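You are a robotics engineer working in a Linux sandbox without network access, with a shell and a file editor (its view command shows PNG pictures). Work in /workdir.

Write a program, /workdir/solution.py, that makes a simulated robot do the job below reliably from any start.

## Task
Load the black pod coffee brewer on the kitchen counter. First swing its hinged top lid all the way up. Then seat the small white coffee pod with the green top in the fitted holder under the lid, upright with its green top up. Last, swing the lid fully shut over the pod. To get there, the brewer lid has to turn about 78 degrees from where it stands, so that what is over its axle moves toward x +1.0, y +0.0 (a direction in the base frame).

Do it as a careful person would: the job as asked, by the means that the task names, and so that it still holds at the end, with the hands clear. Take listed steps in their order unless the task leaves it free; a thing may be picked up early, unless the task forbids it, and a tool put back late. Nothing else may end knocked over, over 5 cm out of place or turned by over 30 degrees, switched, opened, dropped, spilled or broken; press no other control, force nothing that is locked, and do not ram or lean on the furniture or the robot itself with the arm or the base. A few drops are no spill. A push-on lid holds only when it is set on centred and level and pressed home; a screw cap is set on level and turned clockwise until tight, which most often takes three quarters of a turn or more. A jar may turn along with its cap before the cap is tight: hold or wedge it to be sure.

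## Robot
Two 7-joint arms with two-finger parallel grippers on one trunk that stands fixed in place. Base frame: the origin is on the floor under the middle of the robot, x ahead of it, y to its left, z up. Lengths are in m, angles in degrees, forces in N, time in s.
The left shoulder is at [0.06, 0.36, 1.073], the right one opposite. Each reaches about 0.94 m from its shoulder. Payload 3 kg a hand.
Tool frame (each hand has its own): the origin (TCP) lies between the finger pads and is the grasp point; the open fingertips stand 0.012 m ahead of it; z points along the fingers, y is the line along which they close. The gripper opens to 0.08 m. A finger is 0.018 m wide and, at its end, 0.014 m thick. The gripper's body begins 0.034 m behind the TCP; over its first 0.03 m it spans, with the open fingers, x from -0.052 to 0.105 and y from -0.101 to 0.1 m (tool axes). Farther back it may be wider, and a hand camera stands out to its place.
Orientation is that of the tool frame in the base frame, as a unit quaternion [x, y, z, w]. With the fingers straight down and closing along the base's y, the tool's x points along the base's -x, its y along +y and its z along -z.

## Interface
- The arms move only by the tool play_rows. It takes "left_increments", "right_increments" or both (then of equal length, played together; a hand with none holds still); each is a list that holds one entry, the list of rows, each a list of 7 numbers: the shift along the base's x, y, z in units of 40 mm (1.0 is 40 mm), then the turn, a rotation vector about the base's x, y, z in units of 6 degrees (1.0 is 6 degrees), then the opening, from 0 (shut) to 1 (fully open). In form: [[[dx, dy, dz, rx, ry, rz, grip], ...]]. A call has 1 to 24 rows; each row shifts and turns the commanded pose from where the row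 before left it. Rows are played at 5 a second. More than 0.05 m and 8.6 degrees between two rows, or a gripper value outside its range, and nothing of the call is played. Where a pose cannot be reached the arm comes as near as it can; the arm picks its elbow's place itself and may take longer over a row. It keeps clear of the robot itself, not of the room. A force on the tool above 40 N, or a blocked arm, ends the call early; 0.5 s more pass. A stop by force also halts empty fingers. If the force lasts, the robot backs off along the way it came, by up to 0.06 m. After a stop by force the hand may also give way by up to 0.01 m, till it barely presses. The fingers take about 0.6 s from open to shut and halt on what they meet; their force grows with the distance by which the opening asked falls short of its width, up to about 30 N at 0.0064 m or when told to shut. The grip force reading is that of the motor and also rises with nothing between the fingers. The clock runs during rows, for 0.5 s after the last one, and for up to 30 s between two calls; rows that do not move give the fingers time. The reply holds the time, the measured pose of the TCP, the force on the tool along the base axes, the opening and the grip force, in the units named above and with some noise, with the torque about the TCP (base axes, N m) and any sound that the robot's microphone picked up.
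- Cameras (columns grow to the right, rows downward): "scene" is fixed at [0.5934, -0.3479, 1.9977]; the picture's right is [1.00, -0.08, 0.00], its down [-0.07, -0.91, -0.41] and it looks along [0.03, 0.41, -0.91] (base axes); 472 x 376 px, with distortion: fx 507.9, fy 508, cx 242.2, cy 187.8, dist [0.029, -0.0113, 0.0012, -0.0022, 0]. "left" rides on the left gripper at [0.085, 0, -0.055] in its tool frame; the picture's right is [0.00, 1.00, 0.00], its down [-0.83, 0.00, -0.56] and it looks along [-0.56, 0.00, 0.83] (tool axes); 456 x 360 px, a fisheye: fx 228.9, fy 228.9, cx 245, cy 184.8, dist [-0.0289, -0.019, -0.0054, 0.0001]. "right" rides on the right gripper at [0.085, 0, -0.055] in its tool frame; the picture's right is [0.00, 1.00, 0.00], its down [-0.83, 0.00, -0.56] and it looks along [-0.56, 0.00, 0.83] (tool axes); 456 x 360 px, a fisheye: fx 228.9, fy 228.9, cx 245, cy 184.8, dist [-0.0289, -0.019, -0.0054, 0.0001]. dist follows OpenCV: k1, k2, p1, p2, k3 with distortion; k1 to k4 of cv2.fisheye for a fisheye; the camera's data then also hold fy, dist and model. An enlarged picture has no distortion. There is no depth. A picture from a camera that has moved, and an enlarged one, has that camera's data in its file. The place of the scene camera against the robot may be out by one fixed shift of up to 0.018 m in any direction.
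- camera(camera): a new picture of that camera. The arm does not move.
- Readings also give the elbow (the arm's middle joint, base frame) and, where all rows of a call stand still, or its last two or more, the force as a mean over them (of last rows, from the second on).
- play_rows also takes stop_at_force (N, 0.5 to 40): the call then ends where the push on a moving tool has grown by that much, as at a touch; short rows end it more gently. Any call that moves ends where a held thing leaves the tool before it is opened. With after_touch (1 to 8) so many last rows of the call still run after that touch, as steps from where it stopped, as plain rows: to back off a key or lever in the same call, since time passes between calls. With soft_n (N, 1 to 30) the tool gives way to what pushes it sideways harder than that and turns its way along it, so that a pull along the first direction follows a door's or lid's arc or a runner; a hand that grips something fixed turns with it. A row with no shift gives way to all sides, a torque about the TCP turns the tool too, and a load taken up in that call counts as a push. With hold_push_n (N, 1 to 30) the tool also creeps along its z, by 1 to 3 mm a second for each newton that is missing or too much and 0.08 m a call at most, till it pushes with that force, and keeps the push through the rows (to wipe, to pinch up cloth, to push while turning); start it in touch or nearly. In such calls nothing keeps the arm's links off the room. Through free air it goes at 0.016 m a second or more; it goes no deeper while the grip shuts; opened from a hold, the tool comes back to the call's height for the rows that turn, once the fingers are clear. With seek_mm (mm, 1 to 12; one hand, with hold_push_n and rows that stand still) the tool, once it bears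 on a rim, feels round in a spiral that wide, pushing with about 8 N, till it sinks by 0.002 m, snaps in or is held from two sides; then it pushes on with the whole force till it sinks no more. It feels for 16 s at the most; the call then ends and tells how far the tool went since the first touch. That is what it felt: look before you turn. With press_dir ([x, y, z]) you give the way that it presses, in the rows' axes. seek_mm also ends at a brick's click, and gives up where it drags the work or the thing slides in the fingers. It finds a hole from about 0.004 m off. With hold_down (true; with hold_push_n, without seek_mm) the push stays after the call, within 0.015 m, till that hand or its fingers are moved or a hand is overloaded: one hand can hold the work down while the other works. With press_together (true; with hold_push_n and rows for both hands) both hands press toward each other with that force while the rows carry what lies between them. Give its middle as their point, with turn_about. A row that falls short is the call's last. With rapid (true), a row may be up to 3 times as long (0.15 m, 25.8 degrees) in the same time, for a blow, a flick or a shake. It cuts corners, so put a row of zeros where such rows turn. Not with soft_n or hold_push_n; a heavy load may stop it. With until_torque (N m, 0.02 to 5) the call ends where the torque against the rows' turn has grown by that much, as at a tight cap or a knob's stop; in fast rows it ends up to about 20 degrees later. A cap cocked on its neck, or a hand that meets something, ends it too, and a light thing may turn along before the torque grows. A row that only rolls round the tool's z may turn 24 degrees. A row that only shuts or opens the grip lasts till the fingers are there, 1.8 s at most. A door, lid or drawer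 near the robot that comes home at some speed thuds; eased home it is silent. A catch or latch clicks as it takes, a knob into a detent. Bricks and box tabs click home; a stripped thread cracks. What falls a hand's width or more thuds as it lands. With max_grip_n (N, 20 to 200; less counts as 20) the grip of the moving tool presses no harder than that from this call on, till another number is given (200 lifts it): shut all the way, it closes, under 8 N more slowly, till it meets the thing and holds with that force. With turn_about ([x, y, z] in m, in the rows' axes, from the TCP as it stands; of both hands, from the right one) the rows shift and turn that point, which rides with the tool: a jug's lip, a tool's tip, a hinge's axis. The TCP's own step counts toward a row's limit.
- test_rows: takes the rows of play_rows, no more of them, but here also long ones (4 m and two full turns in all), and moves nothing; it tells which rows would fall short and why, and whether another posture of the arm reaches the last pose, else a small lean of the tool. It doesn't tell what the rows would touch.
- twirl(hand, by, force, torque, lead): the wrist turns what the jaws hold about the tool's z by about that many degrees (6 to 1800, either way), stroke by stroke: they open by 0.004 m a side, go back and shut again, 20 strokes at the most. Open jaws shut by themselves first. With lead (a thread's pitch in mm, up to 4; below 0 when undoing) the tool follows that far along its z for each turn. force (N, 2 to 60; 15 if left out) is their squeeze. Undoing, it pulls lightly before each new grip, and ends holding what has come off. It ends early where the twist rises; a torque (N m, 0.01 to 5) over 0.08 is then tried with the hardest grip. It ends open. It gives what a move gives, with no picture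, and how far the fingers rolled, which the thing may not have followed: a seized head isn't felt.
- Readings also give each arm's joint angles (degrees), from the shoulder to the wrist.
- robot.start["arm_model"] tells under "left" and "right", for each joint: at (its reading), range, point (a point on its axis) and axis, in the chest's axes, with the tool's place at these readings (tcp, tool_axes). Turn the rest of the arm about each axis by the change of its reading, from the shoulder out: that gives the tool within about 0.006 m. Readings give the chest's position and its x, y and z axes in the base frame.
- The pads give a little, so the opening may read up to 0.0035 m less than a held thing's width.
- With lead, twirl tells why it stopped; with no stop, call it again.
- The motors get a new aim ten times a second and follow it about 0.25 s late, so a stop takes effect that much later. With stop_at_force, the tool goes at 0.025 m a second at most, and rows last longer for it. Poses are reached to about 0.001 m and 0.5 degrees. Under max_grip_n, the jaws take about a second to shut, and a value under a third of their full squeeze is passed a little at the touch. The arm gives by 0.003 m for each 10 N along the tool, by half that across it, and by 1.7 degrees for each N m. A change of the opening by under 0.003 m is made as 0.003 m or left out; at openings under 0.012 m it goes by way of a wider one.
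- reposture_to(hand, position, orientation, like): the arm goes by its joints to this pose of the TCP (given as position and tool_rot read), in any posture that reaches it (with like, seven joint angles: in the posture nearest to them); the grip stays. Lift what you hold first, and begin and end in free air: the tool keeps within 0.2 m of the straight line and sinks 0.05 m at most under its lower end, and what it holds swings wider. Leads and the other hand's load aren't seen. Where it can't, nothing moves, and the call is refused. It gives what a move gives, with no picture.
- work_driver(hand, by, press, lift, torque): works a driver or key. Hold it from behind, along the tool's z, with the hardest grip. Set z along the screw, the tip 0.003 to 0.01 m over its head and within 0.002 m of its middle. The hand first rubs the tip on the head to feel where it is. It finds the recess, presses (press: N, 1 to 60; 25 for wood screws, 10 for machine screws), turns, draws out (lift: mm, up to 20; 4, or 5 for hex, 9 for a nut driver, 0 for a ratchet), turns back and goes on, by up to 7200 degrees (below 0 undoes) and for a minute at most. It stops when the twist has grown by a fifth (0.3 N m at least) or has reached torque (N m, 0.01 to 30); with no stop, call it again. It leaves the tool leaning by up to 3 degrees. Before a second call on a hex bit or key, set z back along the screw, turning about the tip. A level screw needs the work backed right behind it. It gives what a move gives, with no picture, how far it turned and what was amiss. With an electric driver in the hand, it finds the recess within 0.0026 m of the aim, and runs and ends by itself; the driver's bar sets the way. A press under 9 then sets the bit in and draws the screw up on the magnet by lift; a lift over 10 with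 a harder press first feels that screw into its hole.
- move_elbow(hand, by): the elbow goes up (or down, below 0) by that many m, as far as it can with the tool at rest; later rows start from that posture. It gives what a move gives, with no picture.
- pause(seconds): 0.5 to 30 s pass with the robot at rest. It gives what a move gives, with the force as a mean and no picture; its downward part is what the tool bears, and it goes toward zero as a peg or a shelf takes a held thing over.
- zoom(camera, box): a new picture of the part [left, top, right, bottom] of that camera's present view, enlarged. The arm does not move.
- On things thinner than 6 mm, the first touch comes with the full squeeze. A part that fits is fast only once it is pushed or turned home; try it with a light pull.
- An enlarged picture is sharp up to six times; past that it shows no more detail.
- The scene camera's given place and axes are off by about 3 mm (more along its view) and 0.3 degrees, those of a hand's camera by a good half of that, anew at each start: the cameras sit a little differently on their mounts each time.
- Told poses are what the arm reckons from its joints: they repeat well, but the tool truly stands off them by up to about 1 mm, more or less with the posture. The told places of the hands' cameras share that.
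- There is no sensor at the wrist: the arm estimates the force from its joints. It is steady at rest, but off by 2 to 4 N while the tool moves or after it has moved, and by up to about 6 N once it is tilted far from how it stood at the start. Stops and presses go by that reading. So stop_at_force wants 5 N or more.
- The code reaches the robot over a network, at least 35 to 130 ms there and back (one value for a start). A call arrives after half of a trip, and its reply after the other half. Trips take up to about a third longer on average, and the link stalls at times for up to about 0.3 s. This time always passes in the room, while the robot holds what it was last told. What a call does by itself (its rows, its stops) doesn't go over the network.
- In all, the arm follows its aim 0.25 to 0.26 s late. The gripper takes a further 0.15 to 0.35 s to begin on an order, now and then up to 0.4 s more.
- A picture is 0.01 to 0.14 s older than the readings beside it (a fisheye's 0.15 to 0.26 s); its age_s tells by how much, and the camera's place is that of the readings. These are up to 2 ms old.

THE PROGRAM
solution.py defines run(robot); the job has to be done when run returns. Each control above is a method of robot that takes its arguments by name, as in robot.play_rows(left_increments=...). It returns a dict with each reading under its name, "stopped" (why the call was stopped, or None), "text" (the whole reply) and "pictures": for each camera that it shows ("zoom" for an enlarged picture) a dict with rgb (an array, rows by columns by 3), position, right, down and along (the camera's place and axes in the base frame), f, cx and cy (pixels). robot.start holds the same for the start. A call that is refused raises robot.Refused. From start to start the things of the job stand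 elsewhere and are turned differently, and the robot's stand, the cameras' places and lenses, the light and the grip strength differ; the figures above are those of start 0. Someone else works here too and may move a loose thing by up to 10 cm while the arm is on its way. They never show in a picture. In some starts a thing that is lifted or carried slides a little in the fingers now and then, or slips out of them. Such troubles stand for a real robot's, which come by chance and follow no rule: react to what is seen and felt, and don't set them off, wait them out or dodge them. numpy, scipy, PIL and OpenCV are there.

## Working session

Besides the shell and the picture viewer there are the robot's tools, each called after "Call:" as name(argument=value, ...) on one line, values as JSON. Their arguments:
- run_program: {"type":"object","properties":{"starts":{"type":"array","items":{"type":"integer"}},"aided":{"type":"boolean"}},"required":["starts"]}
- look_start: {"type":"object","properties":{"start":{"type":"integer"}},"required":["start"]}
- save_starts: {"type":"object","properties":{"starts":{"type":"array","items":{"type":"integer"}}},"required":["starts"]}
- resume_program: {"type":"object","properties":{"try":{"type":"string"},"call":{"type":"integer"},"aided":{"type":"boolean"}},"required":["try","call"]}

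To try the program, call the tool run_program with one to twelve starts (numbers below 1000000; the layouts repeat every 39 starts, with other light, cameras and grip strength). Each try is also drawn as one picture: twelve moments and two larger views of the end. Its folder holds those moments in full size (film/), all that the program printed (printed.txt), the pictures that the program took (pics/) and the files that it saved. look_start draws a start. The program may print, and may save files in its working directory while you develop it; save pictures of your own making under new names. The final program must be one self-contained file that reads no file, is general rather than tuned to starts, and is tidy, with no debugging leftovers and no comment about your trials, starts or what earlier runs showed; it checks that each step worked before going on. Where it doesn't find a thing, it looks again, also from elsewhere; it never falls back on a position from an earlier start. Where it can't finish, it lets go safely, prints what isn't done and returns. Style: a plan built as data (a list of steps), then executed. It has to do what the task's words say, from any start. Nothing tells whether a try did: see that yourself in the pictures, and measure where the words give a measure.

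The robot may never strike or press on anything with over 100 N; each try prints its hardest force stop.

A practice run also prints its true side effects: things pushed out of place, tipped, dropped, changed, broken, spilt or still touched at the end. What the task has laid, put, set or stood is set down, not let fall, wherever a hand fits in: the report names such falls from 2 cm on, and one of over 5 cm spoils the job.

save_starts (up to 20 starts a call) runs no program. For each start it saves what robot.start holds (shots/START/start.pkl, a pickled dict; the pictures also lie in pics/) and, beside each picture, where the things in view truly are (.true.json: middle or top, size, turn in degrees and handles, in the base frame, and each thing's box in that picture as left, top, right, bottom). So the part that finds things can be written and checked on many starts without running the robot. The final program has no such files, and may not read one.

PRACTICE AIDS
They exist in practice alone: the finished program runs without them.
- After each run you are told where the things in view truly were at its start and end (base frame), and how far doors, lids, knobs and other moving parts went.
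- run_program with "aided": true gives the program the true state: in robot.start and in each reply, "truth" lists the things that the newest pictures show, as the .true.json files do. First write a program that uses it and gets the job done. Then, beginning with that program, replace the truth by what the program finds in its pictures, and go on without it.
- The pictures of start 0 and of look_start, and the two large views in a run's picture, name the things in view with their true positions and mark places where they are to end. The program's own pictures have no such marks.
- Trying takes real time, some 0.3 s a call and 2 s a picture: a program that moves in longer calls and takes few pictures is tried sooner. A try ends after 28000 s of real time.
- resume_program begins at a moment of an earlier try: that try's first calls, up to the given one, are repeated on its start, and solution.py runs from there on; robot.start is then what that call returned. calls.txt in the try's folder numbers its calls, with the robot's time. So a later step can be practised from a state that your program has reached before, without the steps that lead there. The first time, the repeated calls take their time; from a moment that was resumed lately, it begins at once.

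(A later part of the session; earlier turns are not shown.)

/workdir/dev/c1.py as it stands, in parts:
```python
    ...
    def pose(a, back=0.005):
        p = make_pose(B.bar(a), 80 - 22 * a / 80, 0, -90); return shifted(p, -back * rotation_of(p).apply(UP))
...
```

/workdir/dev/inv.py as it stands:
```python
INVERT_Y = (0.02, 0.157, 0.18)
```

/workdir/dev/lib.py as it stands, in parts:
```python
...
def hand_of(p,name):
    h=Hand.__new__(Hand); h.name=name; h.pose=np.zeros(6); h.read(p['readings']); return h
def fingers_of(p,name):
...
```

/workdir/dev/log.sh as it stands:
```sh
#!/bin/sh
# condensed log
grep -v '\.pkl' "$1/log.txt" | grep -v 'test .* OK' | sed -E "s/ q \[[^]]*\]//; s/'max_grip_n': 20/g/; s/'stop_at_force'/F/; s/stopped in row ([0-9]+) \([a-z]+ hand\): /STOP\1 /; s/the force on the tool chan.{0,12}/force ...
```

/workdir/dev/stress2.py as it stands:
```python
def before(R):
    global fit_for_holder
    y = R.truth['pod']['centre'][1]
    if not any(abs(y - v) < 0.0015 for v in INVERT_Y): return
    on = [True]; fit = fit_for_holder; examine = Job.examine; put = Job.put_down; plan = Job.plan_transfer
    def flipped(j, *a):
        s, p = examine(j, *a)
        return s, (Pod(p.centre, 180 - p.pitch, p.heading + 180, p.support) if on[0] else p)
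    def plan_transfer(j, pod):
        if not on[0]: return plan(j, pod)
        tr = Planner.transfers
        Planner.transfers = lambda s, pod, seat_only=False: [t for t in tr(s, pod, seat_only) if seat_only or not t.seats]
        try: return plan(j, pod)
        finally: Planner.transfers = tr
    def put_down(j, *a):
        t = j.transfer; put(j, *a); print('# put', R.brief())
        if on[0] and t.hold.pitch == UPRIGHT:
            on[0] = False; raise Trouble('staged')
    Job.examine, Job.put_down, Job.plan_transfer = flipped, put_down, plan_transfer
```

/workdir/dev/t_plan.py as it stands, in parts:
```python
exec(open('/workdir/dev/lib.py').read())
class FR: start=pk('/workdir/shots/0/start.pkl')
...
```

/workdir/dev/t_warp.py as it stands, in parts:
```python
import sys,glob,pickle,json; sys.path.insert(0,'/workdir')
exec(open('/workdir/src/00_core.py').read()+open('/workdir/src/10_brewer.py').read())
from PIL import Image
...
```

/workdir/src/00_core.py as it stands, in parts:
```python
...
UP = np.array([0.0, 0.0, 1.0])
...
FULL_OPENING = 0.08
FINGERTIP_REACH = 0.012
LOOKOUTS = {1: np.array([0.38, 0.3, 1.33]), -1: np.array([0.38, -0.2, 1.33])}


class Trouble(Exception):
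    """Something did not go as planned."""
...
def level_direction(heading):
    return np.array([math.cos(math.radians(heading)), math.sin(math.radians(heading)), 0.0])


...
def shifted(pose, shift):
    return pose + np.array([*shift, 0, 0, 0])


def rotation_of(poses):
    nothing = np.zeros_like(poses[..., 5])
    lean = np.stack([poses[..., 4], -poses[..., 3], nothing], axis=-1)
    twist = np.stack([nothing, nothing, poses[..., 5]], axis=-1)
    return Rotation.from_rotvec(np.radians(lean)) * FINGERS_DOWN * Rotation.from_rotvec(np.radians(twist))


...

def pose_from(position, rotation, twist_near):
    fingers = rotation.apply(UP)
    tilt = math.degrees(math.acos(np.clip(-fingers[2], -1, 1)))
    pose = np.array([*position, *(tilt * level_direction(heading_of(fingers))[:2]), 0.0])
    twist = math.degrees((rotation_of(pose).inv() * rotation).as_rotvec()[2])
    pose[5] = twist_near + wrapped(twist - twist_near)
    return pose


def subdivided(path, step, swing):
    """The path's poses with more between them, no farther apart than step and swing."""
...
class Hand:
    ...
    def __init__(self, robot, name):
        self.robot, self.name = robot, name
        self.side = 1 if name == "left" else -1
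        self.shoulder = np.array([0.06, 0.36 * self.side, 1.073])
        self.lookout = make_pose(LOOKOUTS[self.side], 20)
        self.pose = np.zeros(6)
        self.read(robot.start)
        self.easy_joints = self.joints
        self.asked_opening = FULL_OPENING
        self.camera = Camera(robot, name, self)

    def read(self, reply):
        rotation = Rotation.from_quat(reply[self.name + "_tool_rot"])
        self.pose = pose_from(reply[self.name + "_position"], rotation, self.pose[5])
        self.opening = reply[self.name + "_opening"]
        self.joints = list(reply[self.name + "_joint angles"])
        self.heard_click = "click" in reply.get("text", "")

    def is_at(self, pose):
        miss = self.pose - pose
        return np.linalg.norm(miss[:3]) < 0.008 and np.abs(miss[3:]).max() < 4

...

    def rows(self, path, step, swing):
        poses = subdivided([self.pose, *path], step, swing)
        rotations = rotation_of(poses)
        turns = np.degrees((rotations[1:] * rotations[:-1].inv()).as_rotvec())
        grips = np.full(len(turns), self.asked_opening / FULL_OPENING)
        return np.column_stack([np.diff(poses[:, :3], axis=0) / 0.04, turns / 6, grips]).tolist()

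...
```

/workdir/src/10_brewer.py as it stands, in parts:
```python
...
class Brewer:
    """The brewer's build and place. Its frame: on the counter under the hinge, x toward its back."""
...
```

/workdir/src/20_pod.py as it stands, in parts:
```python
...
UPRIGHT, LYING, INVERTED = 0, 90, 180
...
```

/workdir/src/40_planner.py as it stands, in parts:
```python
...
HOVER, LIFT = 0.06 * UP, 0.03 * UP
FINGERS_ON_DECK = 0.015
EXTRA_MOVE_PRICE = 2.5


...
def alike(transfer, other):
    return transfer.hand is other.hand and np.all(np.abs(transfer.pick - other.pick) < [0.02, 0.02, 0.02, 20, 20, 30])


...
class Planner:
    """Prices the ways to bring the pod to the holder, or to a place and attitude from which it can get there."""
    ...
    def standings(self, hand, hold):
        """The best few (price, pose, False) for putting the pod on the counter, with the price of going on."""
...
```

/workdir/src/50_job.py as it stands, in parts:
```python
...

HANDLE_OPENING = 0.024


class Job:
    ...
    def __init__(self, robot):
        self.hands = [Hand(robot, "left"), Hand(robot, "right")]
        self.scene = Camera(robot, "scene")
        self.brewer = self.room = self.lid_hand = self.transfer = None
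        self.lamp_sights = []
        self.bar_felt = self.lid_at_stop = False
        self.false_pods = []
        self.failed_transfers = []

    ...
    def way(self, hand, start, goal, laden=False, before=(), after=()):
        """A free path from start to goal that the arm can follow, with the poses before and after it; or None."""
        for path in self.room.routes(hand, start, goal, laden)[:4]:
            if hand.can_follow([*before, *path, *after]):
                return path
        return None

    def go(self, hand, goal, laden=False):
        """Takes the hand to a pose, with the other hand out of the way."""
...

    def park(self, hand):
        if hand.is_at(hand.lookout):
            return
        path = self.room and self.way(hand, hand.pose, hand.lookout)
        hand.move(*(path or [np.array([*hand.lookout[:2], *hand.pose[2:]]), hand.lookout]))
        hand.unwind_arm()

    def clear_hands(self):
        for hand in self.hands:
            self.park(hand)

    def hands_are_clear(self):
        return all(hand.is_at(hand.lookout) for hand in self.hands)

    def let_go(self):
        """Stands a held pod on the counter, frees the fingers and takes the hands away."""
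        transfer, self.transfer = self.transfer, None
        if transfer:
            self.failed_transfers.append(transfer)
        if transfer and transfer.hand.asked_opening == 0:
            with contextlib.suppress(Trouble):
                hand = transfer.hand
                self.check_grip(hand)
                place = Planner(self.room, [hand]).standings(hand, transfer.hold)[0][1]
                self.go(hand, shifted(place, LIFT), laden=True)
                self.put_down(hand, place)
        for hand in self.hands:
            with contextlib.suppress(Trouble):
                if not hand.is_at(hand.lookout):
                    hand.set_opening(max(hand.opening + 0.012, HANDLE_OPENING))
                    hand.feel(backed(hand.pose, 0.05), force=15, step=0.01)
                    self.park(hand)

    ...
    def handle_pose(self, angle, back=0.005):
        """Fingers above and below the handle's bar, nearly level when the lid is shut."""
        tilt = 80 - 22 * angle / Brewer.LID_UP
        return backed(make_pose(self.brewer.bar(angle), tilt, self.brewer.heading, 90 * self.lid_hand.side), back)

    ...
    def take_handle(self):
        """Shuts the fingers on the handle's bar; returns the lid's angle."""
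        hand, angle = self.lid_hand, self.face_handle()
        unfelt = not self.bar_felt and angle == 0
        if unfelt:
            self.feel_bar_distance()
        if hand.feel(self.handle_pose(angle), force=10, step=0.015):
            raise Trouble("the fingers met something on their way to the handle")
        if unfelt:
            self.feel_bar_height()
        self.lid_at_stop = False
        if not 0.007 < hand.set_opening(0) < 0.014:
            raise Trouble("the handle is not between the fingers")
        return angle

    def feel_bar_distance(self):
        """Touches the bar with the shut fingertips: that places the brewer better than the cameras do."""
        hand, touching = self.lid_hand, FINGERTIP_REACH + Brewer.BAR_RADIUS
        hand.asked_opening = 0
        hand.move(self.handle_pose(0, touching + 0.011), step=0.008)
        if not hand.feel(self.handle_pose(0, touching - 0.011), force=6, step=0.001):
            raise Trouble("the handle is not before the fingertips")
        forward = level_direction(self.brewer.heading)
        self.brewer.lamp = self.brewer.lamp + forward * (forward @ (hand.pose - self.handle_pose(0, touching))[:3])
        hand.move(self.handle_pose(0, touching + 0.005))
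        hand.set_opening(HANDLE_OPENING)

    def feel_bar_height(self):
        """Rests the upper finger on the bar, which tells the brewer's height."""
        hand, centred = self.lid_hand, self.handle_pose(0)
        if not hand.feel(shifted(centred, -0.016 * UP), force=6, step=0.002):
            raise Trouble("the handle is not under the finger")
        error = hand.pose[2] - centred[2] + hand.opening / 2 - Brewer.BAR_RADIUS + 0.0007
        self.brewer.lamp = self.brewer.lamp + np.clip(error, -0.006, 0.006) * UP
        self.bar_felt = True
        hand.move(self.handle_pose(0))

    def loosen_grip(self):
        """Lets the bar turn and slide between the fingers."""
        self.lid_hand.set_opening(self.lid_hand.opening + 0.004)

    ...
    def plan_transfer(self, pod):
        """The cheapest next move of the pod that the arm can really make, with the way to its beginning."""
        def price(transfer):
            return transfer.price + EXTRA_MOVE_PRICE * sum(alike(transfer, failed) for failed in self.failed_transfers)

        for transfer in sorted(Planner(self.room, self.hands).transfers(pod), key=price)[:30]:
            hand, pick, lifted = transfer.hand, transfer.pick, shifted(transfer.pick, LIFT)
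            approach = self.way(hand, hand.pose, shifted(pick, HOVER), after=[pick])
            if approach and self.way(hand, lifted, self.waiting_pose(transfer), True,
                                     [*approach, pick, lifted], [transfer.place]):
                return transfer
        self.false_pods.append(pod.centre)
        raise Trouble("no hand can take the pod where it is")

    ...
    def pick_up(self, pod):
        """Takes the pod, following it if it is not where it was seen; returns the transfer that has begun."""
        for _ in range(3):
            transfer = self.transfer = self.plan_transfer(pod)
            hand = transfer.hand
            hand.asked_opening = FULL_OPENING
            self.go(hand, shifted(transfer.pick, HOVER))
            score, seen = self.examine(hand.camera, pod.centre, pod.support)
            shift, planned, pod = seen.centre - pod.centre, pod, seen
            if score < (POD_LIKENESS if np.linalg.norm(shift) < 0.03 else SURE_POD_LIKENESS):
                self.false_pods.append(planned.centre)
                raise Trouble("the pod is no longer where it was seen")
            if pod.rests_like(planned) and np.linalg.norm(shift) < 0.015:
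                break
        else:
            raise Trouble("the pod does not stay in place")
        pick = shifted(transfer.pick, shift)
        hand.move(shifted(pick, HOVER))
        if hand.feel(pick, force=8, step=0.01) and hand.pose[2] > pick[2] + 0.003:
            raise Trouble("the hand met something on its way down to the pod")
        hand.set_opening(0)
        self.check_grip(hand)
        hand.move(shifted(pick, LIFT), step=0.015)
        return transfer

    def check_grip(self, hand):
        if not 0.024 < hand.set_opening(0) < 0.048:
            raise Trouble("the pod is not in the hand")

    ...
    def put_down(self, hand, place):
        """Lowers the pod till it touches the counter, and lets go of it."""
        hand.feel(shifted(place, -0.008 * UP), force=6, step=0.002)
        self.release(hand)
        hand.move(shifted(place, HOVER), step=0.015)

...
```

```bash
cd /workdir && sh dev/log.sh runs/018_start23 | sed -n 4,24p | cut -c1-190; for d in runs/018_start*; do echo $d $(grep -m2 "^# face_handle" $d/log.txt | sed -E 's/.*lid \([-0-9.]+, (\[[^]]*\])\).*lamp (\[[^]]*\]).*/\1\2/' | python3 -c "
import sys,re,numpy as np
for l in sys.stdin:
    a,b=re.findall(r'\[(.*?)\]',l); print(((np.array(b.split(),float)-np.array(eval(a))-[-0.116,0,-0.052])*1000).round(1),end=' ')
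"); done
```

```text
11 t 14.6 r 19 {} [0.6461 -0.12 1.1908] F [-0.5 3.4 -5.5] op 0.0242  lid (-0.0 [0.845 -0.12 1.172]) pod ([0.674 0.157 0.932] 0 -65.0)
# face_handle: 0.0 lid (-0.0 [0.845 -0.12 1.172]) pod ([0.674 0.157 0.932] 0 -65.0) lamp [ 0.725  -0.1215  1.1272] head -1.7
14 t 16.7 r 5 {} [0.673 -0.1202 1.185] F [-3.2 2.8 -6.6] op 0.0  lid (-0.0 [0.845 -0.12 1.172]) pod ([0.674 0.157 0.932] 0 -65.0)
15 t 21.9 r 24 {F: 6} [0.691 -0.1197 1.1815] F [-3.5 2.5 -6.4] op 0.0 STOP23 force0.0 [0.845 -0.12 1.172]) pod ([0.674 0.157 0.932] 0 -65.0)
16 t 22.9 r 2 {} [0.6871 -0.1209 1.1838] F [-0.5 4.1 -7.4] op 0.0  lid (-0.0 [0.845 -0.12 1.172]) pod ([0.674 0.157 0.932] 0 -65.0)
17 t 24.5 r 3 {g} [0.6872 -0.1209 1.1838] F [-0.4 4.1 -7.5] op 0.024  lid (-0.0 [0.845 -0.12 1.172]) pod ([0.674 0.157 0.932] 0 -65.0)
18 t 25.8 r 2 {F: 10} [0.7028 -0.1205 1.1806] F [-2.0 4.0 -7.3] op 0.0244  lid (0.0 [0.845 -0.12 1.172]) pod ([0.674 0.157 0.932] 0 -65.0)
19 t 28.2 r 8 {F: 6} [0.7027 -0.1203 1.1662] F [-0.9 3.3 -3.9] op 0.024  lid (-0.0 [0.845 -0.12 1.172]) pod ([0.674 0.157 0.932] 0 -65.0)
20 t 29.8 r 3 {g} [0.7027 -0.1204 1.1661] F [-0.9 3.0 -4.3] op 0.036  lid (-0.0 [0.845 -0.12 1.172]) pod ([0.674 0.157 0.932] 0 -65.0)
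21 t 32.4 r 6 {F: 15} [0.6543 -0.1186 1.1741] F [0.9 3.6 -4.7] op 0.036  lid (-0.0 [0.845 -0.12 1.172]) pod ([0.674 0.157 0.932] 0 -65.0)
23 t 37.4 r 20 {} [0.3796 -0.2005 1.3305] F [-0.6 0.5 -0.1] op 0.036  lid (-0.0 [0.845 -0.12 1.172]) pod ([0.674 0.157 0.932] 0 -65.0)
25 t 42.4 r 20 {} [0.6501 -0.1184 1.1897] F [0.2 3.3 -6.9] op 0.024  lid (-0.0 [0.845 -0.12 1.172]) pod ([0.674 0.157 0.932] 0 -65.0)
# face_handle: 0.0 lid (-0.0 [0.845 -0.12 1.172]) pod ([0.674 0.157 0.932] 0 -65.0) lamp [ 0.7242 -0.1213  1.1266] head -1.7
28 t 44.2 r 4 {} [0.673 -0.1207 1.1836] F [-2.4 3.9 -4.4] op 0.0  lid (-0.0 [0.845 -0.12 1.172]) pod ([0.674 0.157 0.932] 0 -65.0)
29 t 49.4 r 23 {F: 6} [0.6914 -0.1201 1.1826] F [-3.7 2.7 -6.1] op 0.0 STOP22 force0.0 [0.845 -0.12 1.172]) pod ([0.674 0.157 0.932] 0 -65.0)
30 t 50.4 r 2 {} [0.6873 -0.1198 1.1834] F [-0.4 2.3 -6.2] op 0.0  lid (-0.0 [0.845 -0.12 1.172]) pod ([0.674 0.157 0.932] 0 -65.0)
31 t 52.0 r 3 {g} [0.6873 -0.1199 1.1833] F [-0.4 2.2 -6.2] op 0.024  lid (-0.0 [0.845 -0.12 1.172]) pod ([0.674 0.157 0.932] 0 -65.0)
32 t 53.3 r 2 {F: 10} [0.7036 -0.1214 1.1804] F [-0.4 1.9 -6.7] op 0.024  lid (0.0 [0.845 -0.12 1.172]) pod ([0.674 0.157 0.932] 0 -65.0)
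33 t 55.5 r 8 {F: 6} [0.7034 -0.1203 1.1658] F [0.4 2.1 -3.3] op 0.0244  lid (-0.0 [0.845 -0.12 1.172]) pod ([0.674 0.157 0.932] 0 -65.0)
34 t 57.1 r 3 {g} [0.7031 -0.1203 1.1644] F [0.7 3.0 -4.1] op 0.0364  lid (-0.0 [0.845 -0.12 1.172]) pod ([0.674 0.157 0.932] 0 -65.0)
35 t 59.7 r 6 {F: 15} [0.6542 -0.1189 1.1729] F [0.5 2.1 -5.3] op 0.0364  lid (-0.0 [0.845 -0.12 1.172]) pod ([0.674 0.157 0.932] 0 -65.0)
runs/018_start15 [1.1 1. 0.9] [0.4 1. 0.3]
runs/018_start20 [0.1 0.7 0.5] [ 1. 0.7 -0.1]
runs/018_start23 [-4. -1.5 7.2] [-4.8 -1.3 6.6]
runs/018_start29 [-0.1 0.3 2.3] [1.1 0.3 0.7]
runs/018_start30 [0.4 0.4 0.3] [ 0.5 0.4 -1.2]
runs/018_start32 [-3. -2.9 3.6] [ 1.6 -3. 0.4]
runs/018_start33 [0.2 0. 1.6] [ 0.8 0. -0.2]
runs/018_start36 [-1.6 1.4 2.1] [ 1.4 1.4 -0.4]
runs/018_start37 [-2.3 -1.6 3.8] [ 0.8 -1.6 0. ]
```

```bash
cd /workdir && grep -v '\.pkl' runs/018_start33/log.txt | grep -n "" | sed -E 's/lid \(.*\]\) pod/pod/' | awk -F: '$1>=128 && $1<=160' | cut -c1-330
```

```text
128:140 t 236.1 right 3 {'max_grip_n': 20} [0.7172, 0.0703, 0.9327] F [1.6, 0.1, -0.5] op 0.03 q [15, 44, 23, 83, -25, 37, 15]  [] pod ([0.718, 0.071, 0.925], 90, 138.0)
129:141 t 237.3 right 3 {'max_grip_n': 20} [0.7172, 0.0703, 0.9327] F [1.6, 0.1, -0.4] op 0.03 q [15, 44, 23, 83, -25, 37, 15]  [] pod ([0.718, 0.071, 0.925], 90, 137.0)
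130:142 t 238.8 right 4 {} [0.7181, 0.0702, 0.9634] F [2.2, 1.2, -1.6] op 0.0209 q [15, 42, 24, 82, -24, 40, 14] stopped in row 4 (right hand): the held thing left the tool; [] pod ([0.715, 0.071, 0.925], 90, 121.0)
131:143 t 240.0 right 3 {'max_grip_n': 20} [0.718, 0.0704, 0.9634] F [2.1, 1.4, -1.4] op 0.0 q [15, 42, 24, 82, -24, 40, 14]  [] pod ([0.715, 0.071, 0.925], 90, 121.0)
132:144 t 242.1 right 3 {'max_grip_n': 20} [0.718, 0.0704, 0.9634] F [2.0, 1.5, -1.3] op 0.024 q [15, 42, 24, 82, -24, 40, 14]  [] pod ([0.715, 0.071, 0.925], 90, 121.0)
133:145 t 244.7 right 5 {'stop_at_force': 15} [0.7033, 0.0616, 1.0107] F [3.0, 1.0, -2.9] op 0.024 q [13, 36, 26, 86, -22, 43, 14]  [] pod ([0.715, 0.071, 0.925], 90, 121.0)
134:146 test right OK
135:147 t 249.1 right 16 {} [0.3795, -0.1995, 1.3295] F [1.6, 1.2, -0.7] op 0.024 q [4, -46, 16, 125, 6, 81, 17]  [] pod ([0.715, 0.071, 0.925], 90, 121.0)
136:148 test right OK
137:149 t 252.6 right 12 {} [0.7356, -0.1703, 1.2809] F [2.3, 0.4, 1.3] op 0.024 q [-4, 10, 24, 86, -19, 56, 29]  [] pod ([0.715, 0.071, 0.925], 90, 121.0)
138:# follow_brewer: [ 0.8457 -0.1755  0.9098]
139:152 test right OK
140:153 t 256.3 right 12 {} [0.381, -0.1998, 1.3299] F [1.6, -0.2, -0.9] op 0.024 q [3, -46, 16, 125, 6, 81, 16]  [] pod ([0.715, 0.071, 0.925], 90, 121.0)
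141:# examine: left 0.97 pitch 90 h 212 at [0.713 0.072 0.925] err [-1.9  0.7 -0.2] tilt 90 yaw 121.0
142:157 test right OK
143:158 test right OK
144:# plan_transfer: 3.4 r spot pick t20 h32 tw-212 place t20 h30 tw-210 pitch90
145:159 test right OK
146:160 t 270.0 right 24 {} [0.664, 0.031, 1.0425] F [2.1, 0.4, -0.8] op 0.0799 q [21, 23, 14, 98, -11, 40, -142]  [] pod ([0.715, 0.071, 0.925], 90, 121.0)
147:161 t 271.6 right 5 {} [0.7111, 0.0693, 0.9934] F [0.5, 0.7, -0.7] op 0.0799 q [19, 38, 18, 84, -17, 41, -169]  [] pod ([0.715, 0.071, 0.925], 90, 121.0)
148:162 t 272.8 right 3 {'max_grip_n': 20} [0.711, 0.0694, 0.9939] F [0.5, 0.6, -0.4] op 0.0799 q [19, 38, 18, 84, -17, 41, -169]  [] pod ([0.715, 0.071, 0.925], 90, 121.0)
149:163 t 275.4 right 5 {'stop_at_force': 15} [0.6965, 0.0599, 1.041] F [2.9, 0.3, -1.7] op 0.0799 q [18, 31, 20, 87, -16, 44, -170]  [] pod ([0.715, 0.071, 0.925], 90, 121.0)
150:164 t 281.9 right 24 {} [0.3781, -0.2003, 1.2116] F [2.0, 0.3, -0.8] op 0.0799 q [137, -99, -32, 137, -72, 132, -209]  [] pod ([0.715, 0.071, 0.925], 90, 121.0)
151:165 t 283.5 right 9 {} [0.3775, -0.1986, 1.2126] F [2.0, 0.0, -0.6] op 0.0799 q [138, -99, -32, 136, -72, 133, -209]  [] pod ([0.715, 0.071, 0.925], 90, 121.0)
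152:166 test right right hand would fall short: row 1, 2, 3 (row 1: joint 2, 7 at its end (1 is at the shoulder); short by 0.077 m and 30.0 degrees; another posture of the arm reaches the last pose)
153:167 test right right hand would fall short: row 1, 2, 3 (row 1: joint 2, 7 at its end (1 is at the shoulder); short by 0.096 m and 30.0 degrees; another posture of the arm reaches the last pose)
154:168 test right right hand would fall short: row 1, 2, 3 (row 1: joint 2, 7 at its end (1 is at the shoulder); short by 0.066 m and 30.0 degrees; another posture of the arm reaches the last pose)
155:169 test right right hand would fall short: row 1, 2, 3, 4, 5 (row 1: joint 2, 7 at its end (1 is at the shoulder); short by 0.035 m and 30.0 degrees; another posture of the arm reaches the last pose)
156:170 t 285.4 right 3 {'max_grip_n': 20} [0.3775, -0.1986, 1.2127] F [2.0, 0.1, -0.3] op 0.0799 q [138, -99, -32, 136, -72, 133, -209]  [] pod ([0.715, 0.071, 0.925], 90, 121.0)
157:171 t 288.0 right 5 {'stop_at_force': 15} [0.3619, -0.201, 1.2603] F [1.6, 0.0, -1.2] op 0.0799 q [138, -90, -28, 130, -66, 132, -208]  [] pod ([0.715, 0.071, 0.925], 90, 121.0)
158:172 test right right hand would fall short: row 1, 2 (row 1: joint 2, 7 at its end (1 is at the shoulder); short by 0.055 m and 22.0 degrees; another posture of the arm reaches the last pose)
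159:173 test right right hand would fall short: row 1, 2 (row 1: joint 1, 2, 7 at its end (1 is at the shoulder); short by 0.024 m and 21.0 degrees; another posture of the arm reaches the last pose)
160:174 test right right hand would fall short: row 1, 2 (row 1: joint 2, 7 at its end (1 is at the shoulder); short by 0.06 m and 24.0 degrees; another posture of the arm reaches the last pose)
```

```bash
cd /workdir && python3 - <<'E'
def sub(f,a,b):
    s=open(f).read(); assert s.count(a)==1,(f,a,s.count(a)); open(f,'w').write(s.replace(a,b))
c='src/00_core.py'
s=open(c).read()
a=s.index('    def rows(self'); 
s=s[:a]+'''    def rows(self, poses):
        rotations = rotation_of(poses)
        turns = np.degrees((rotations[1:] * rotations[:-1].inv()).as_rotvec())
        grips = np.full(len(turns), self.asked_opening / FULL_OPENING)
        rows = np.column_stack([np.diff(poses[:, :3], axis=0) / 0.04, turns / 6, grips])
        return {self.name + "_increments": [rows.tolist()]}

    def play(self, path, step, swing, **options):
        """Goes through the poses in rows of this size; returns why it was stopped, if it was."""
        poses = subdivided([self.pose, *path], step, swing)
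        for first in range(0, len(poses) - 1, ROWS_PER_CALL):
            part = poses[first:first + ROWS_PER_CALL + 1]
            reply = self.robot.play_rows(**self.rows(part), **options)
            self.read(reply, twist_near=part[:, 5].mean())
            if reply["stopped"]:
                return reply["stopped"]
        return None

    def move(self, *path, step=0.035):
        """Goes through the poses, and makes sure that it has arrived."""
        stopped = self.play([*path, path[-1]], step, 8)
        if stopped or not self.is_at(path[-1]):
            raise Trouble(f"the {self.name} hand did not arrive ({stopped or 'out of reach'})")

    def feel(self, *path, force, step=0.004):
        """Goes slowly through the poses till something resists; returns whether it did."""
        return bool(self.play(path, step, 3, stop_at_force=force))

    def set_opening(self, opening):
        """Drives the fingers with a gentle force; returns the opening at which they come to rest."""
        self.asked_opening = float(np.clip(opening, 0, FULL_OPENING))
        self.play([self.pose] * 3, 1, 1, max_grip_n=20)
        return self.opening

    def can_follow(self, path):
        poses = subdivided([self.pose, *path], 0.3, 45)
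        try:
            return "every row is in reach" in self.robot.test_rows(**self.rows(poses))
        except self.robot.Refused:
            return False

    def is_wound_up(self):
        return abs(self.joints[0] - self.easy_joints[0]) > 45

    def swing_to_lookout(self):
        """Goes to the lookout by the joints, which unwinds the arm. The hand must be in free air."""
        reply = self.robot.reposture_to(hand=self.name, position=self.lookout[:3].tolist(), like=self.easy_joints,
                                        orientation=rotation_of(self.lookout).as_quat().tolist())
        self.read(reply, twist_near=self.lookout[5])


'''
open(c,'w').write(s)
sub(c,'''        self.pose = np.zeros(6)
        self.read(robot.start)
''','''        self.read(robot.start, twist_near=0.0)
''')
sub(c,'def read(self, reply):','def read(self, reply, twist_near):')
sub(c,'rotation, self.pose[5])','rotation, twist_near)')
sub(c,'FINGERTIP_REACH = 0.012\n','FINGERTIP_REACH = 0.012\nROWS_PER_CALL = 24\n')
j='src/50_job.py'
s=open(j).read()
a=s.index('    def park(self'); b=s.index('    def clear_hands')
s=s[:a]+'''    def park(self, hand):
        if hand.is_at(hand.lookout):
            return
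        path = self.way(hand, hand.pose, hand.lookout) if self.room else [hand.lookout]
        if path:
            hand.move(*path)
        else:
            hand.play([np.array([*hand.lookout[:2], *hand.pose[2:]])], 0.02, 8)
        if not path or hand.is_wound_up():
            with contextlib.suppress(hand.robot.Refused):
                hand.swing_to_lookout()
        if not hand.is_at(hand.lookout):
            raise Trouble(f"the {hand.name} hand cannot get out of the way")

'''+s[b:]
a=s.index('        transfer, self.transfer = self.transfer, None'); b=s.index('        for hand in self.hands:\n            with contextlib.suppress(Trouble):\n                if not hand.is_at')
s=s[:a]+'''        if self.carried:
            with contextlib.suppress(Trouble):
                hand, hold = self.carried.hand, self.carried.hold
                self.check_grip(hand)
                place = Planner(self.room, [hand]).standings(hand, hold)[0][1]
                self.go(hand, shifted(place, LIFT), laden=True)
                self.put_down(hand, place)
            self.carried = None
'''+s[b:]
open(j,'w').write(s)
sub(j,'self.lid_hand = self.transfer = None','self.lid_hand = self.carried = None')
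sub(j,'self.failed_transfers = []','self.tried_transfers = []')
sub(j,'transfer.price + EXTRA_MOVE_PRICE * sum(alike(transfer, failed) for failed in self.failed_transfers)','transfer.price + REPEAT_PRICE * sum(alike(transfer, tried) for tried in self.tried_transfers)')
sub(j,'''[transfer.place]):
                return transfer''','''[transfer.place]):
                self.tried_transfers.append(transfer)
                return transfer''')
sub(j,'transfer = self.transfer = self.plan_transfer(pod)','transfer = self.plan_transfer(pod)')
sub(j,'''        hand.set_opening(0)
        self.check_grip(hand)
''','''        hand.set_opening(0)
        self.carried = transfer
        self.check_grip(hand)
''')
sub(j,'        self.transfer = None\n','        self.carried = None\n')
sub('src/40_planner.py','EXTRA_MOVE_PRICE = 2.5\n','EXTRA_MOVE_PRICE, REPEAT_PRICE = 2.5, 1.2\n')
sub('src/40_planner.py','[0.02, 0.02, 0.02, 20, 20, 30]','[0.012, 0.012, 0.03, 15, 15, 30]')
s=open(j).read()
a=s.index('    def feel_bar_distance'); b=s.index('    def loosen_grip')
s=s[:a]+'''    def feel_bar_distance(self):
        """Touches the bar with the shut fingertips: that places the brewer better than the cameras do."""
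        hand, touching = self.lid_hand, FINGERTIP_REACH + Brewer.BAR_RADIUS - PAD_GIVE
        hand.asked_opening = 0
        hand.move(self.handle_pose(0, touching + 0.014), step=0.008)
        if not hand.feel(self.handle_pose(0, touching - 0.019), force=6, step=0.0015):
            raise Trouble("the handle is not before the fingertips")
        forward = level_direction(self.brewer.heading)
        self.brewer.lamp = self.brewer.lamp + forward * (forward @ (hand.pose - self.handle_pose(0, touching))[:3])
        hand.move(self.handle_pose(0, touching + 0.005))
        hand.set_opening(HANDLE_OPENING + 0.01)

    def feel_bar_height(self):
        """Rests the upper finger on the bar, which tells the brewer's height."""
        hand, centred = self.lid_hand, self.handle_pose(0)
        if not hand.feel(shifted(centred, -0.028 * UP), force=6, step=0.002):
            raise Trouble("the handle is not under the finger")
        error = hand.pose[2] - centred[2] + hand.opening / 2 - Brewer.BAR_RADIUS + PAD_GIVE
        self.brewer.lamp = self.brewer.lamp + error * UP
        self.bar_felt = True
        hand.move(self.handle_pose(0))

'''+s[b:]
s=s.replace('HANDLE_OPENING = 0.024\n','HANDLE_OPENING = 0.024\nPAD_GIVE = 0.0007\n')
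open(j,'w').write(s)
s=open('dev/stress2.py').read()
s=s.replace("Planner.transfers = lambda s, pod, seat_only=False: [t for t in tr(s, pod, seat_only) if seat_only or not t.seats]","""def only(s, pod, seat_only=False):
            T = tr(s, pod, seat_only)
            return T if seat_only or not any(t.seats for t in T) else [t for t in T if not t.seats and t.hold.pitch == UPRIGHT]
        Planner.transfers = only""").replace("t = j.transfer;","t = j.carried;")
open('dev/stress2.py','w').write(s)
s=open('dev/lib.py').read().replace("h.read(p['readings'])","h.read(p['readings'],0.0)"); open('dev/lib.py','w').write(s)
E
grep -n "self.transfer\b\|failed_tr\|\.rows(" src/*; ./build.sh dev/spy.py dev/main.py dev/inv.py dev/stress2.py
```

```text
src/00_core.py:234:            reply = self.robot.play_rows(**self.rows(part), **options)
src/00_core.py:259:            return "every row is in reach" in self.robot.test_rows(**self.rows(poses))
```

```bash
cd /workdir && ls . src dev runs | head -100 && wc -l src/*.py solution.py && cat build.sh
```

```text
.:
build.sh
dev
pics
runs
shots
solution.py
src
start0
tab.py

dev:
base.py
c1.py
carries.py
e1.py
e2.py
e3.py
e4.py
e5.py
e6.py
geo.py
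inv.py
kin.py
lib.py
log.sh
main.py
mont.py
seats.py
spy.py
stress.py
stress2.py
t_22.py
t_bar.py
t_exam.py
t_handle.py
t_held.py
t_held2.py
t_hint.py
t_lamp.py
t_map.py
t_plan.py
t_room.py
t_route.py
t_tight.py
t_twist.py
t_warp.py

runs:
002_start1
004_start0
005_start0
006_start0
007_start1
007_start3
007_start5
007_start7
008_start1
008_start3
008_start5
008_start7
009_start0
009_start11
009_start12
009_start14
009_start4
009_start6
009_start7
009_start8
010_start16
010_start23
010_start33
011_start0
011_start11
012_start0
012_start15
012_start18
012_start19
012_start2
012_start20
012_start22
012_start9
013_start0
013_start16
013_start9
014_start10
014_start13
014_start17
014_start22
014_start25
014_start26
014_start3
014_start31
014_start35
014_start38
014_start7
014_start8
015_start18
015_start21
015_start24
   272 src/00_core.py
   142 src/10_brewer.py
   146 src/20_pod.py
   142 src/30_room.py
   108 src/40_planner.py
   434 src/50_job.py
  1326 solution.py
  2570 total
#!/bin/sh
# build.sh [dev files...] : solution.py from src/, with development files appended if given
cd /workdir; cat src/*.py "$@" > solution.py; python3 -c "import solution"; rm -rf __pycache__
```

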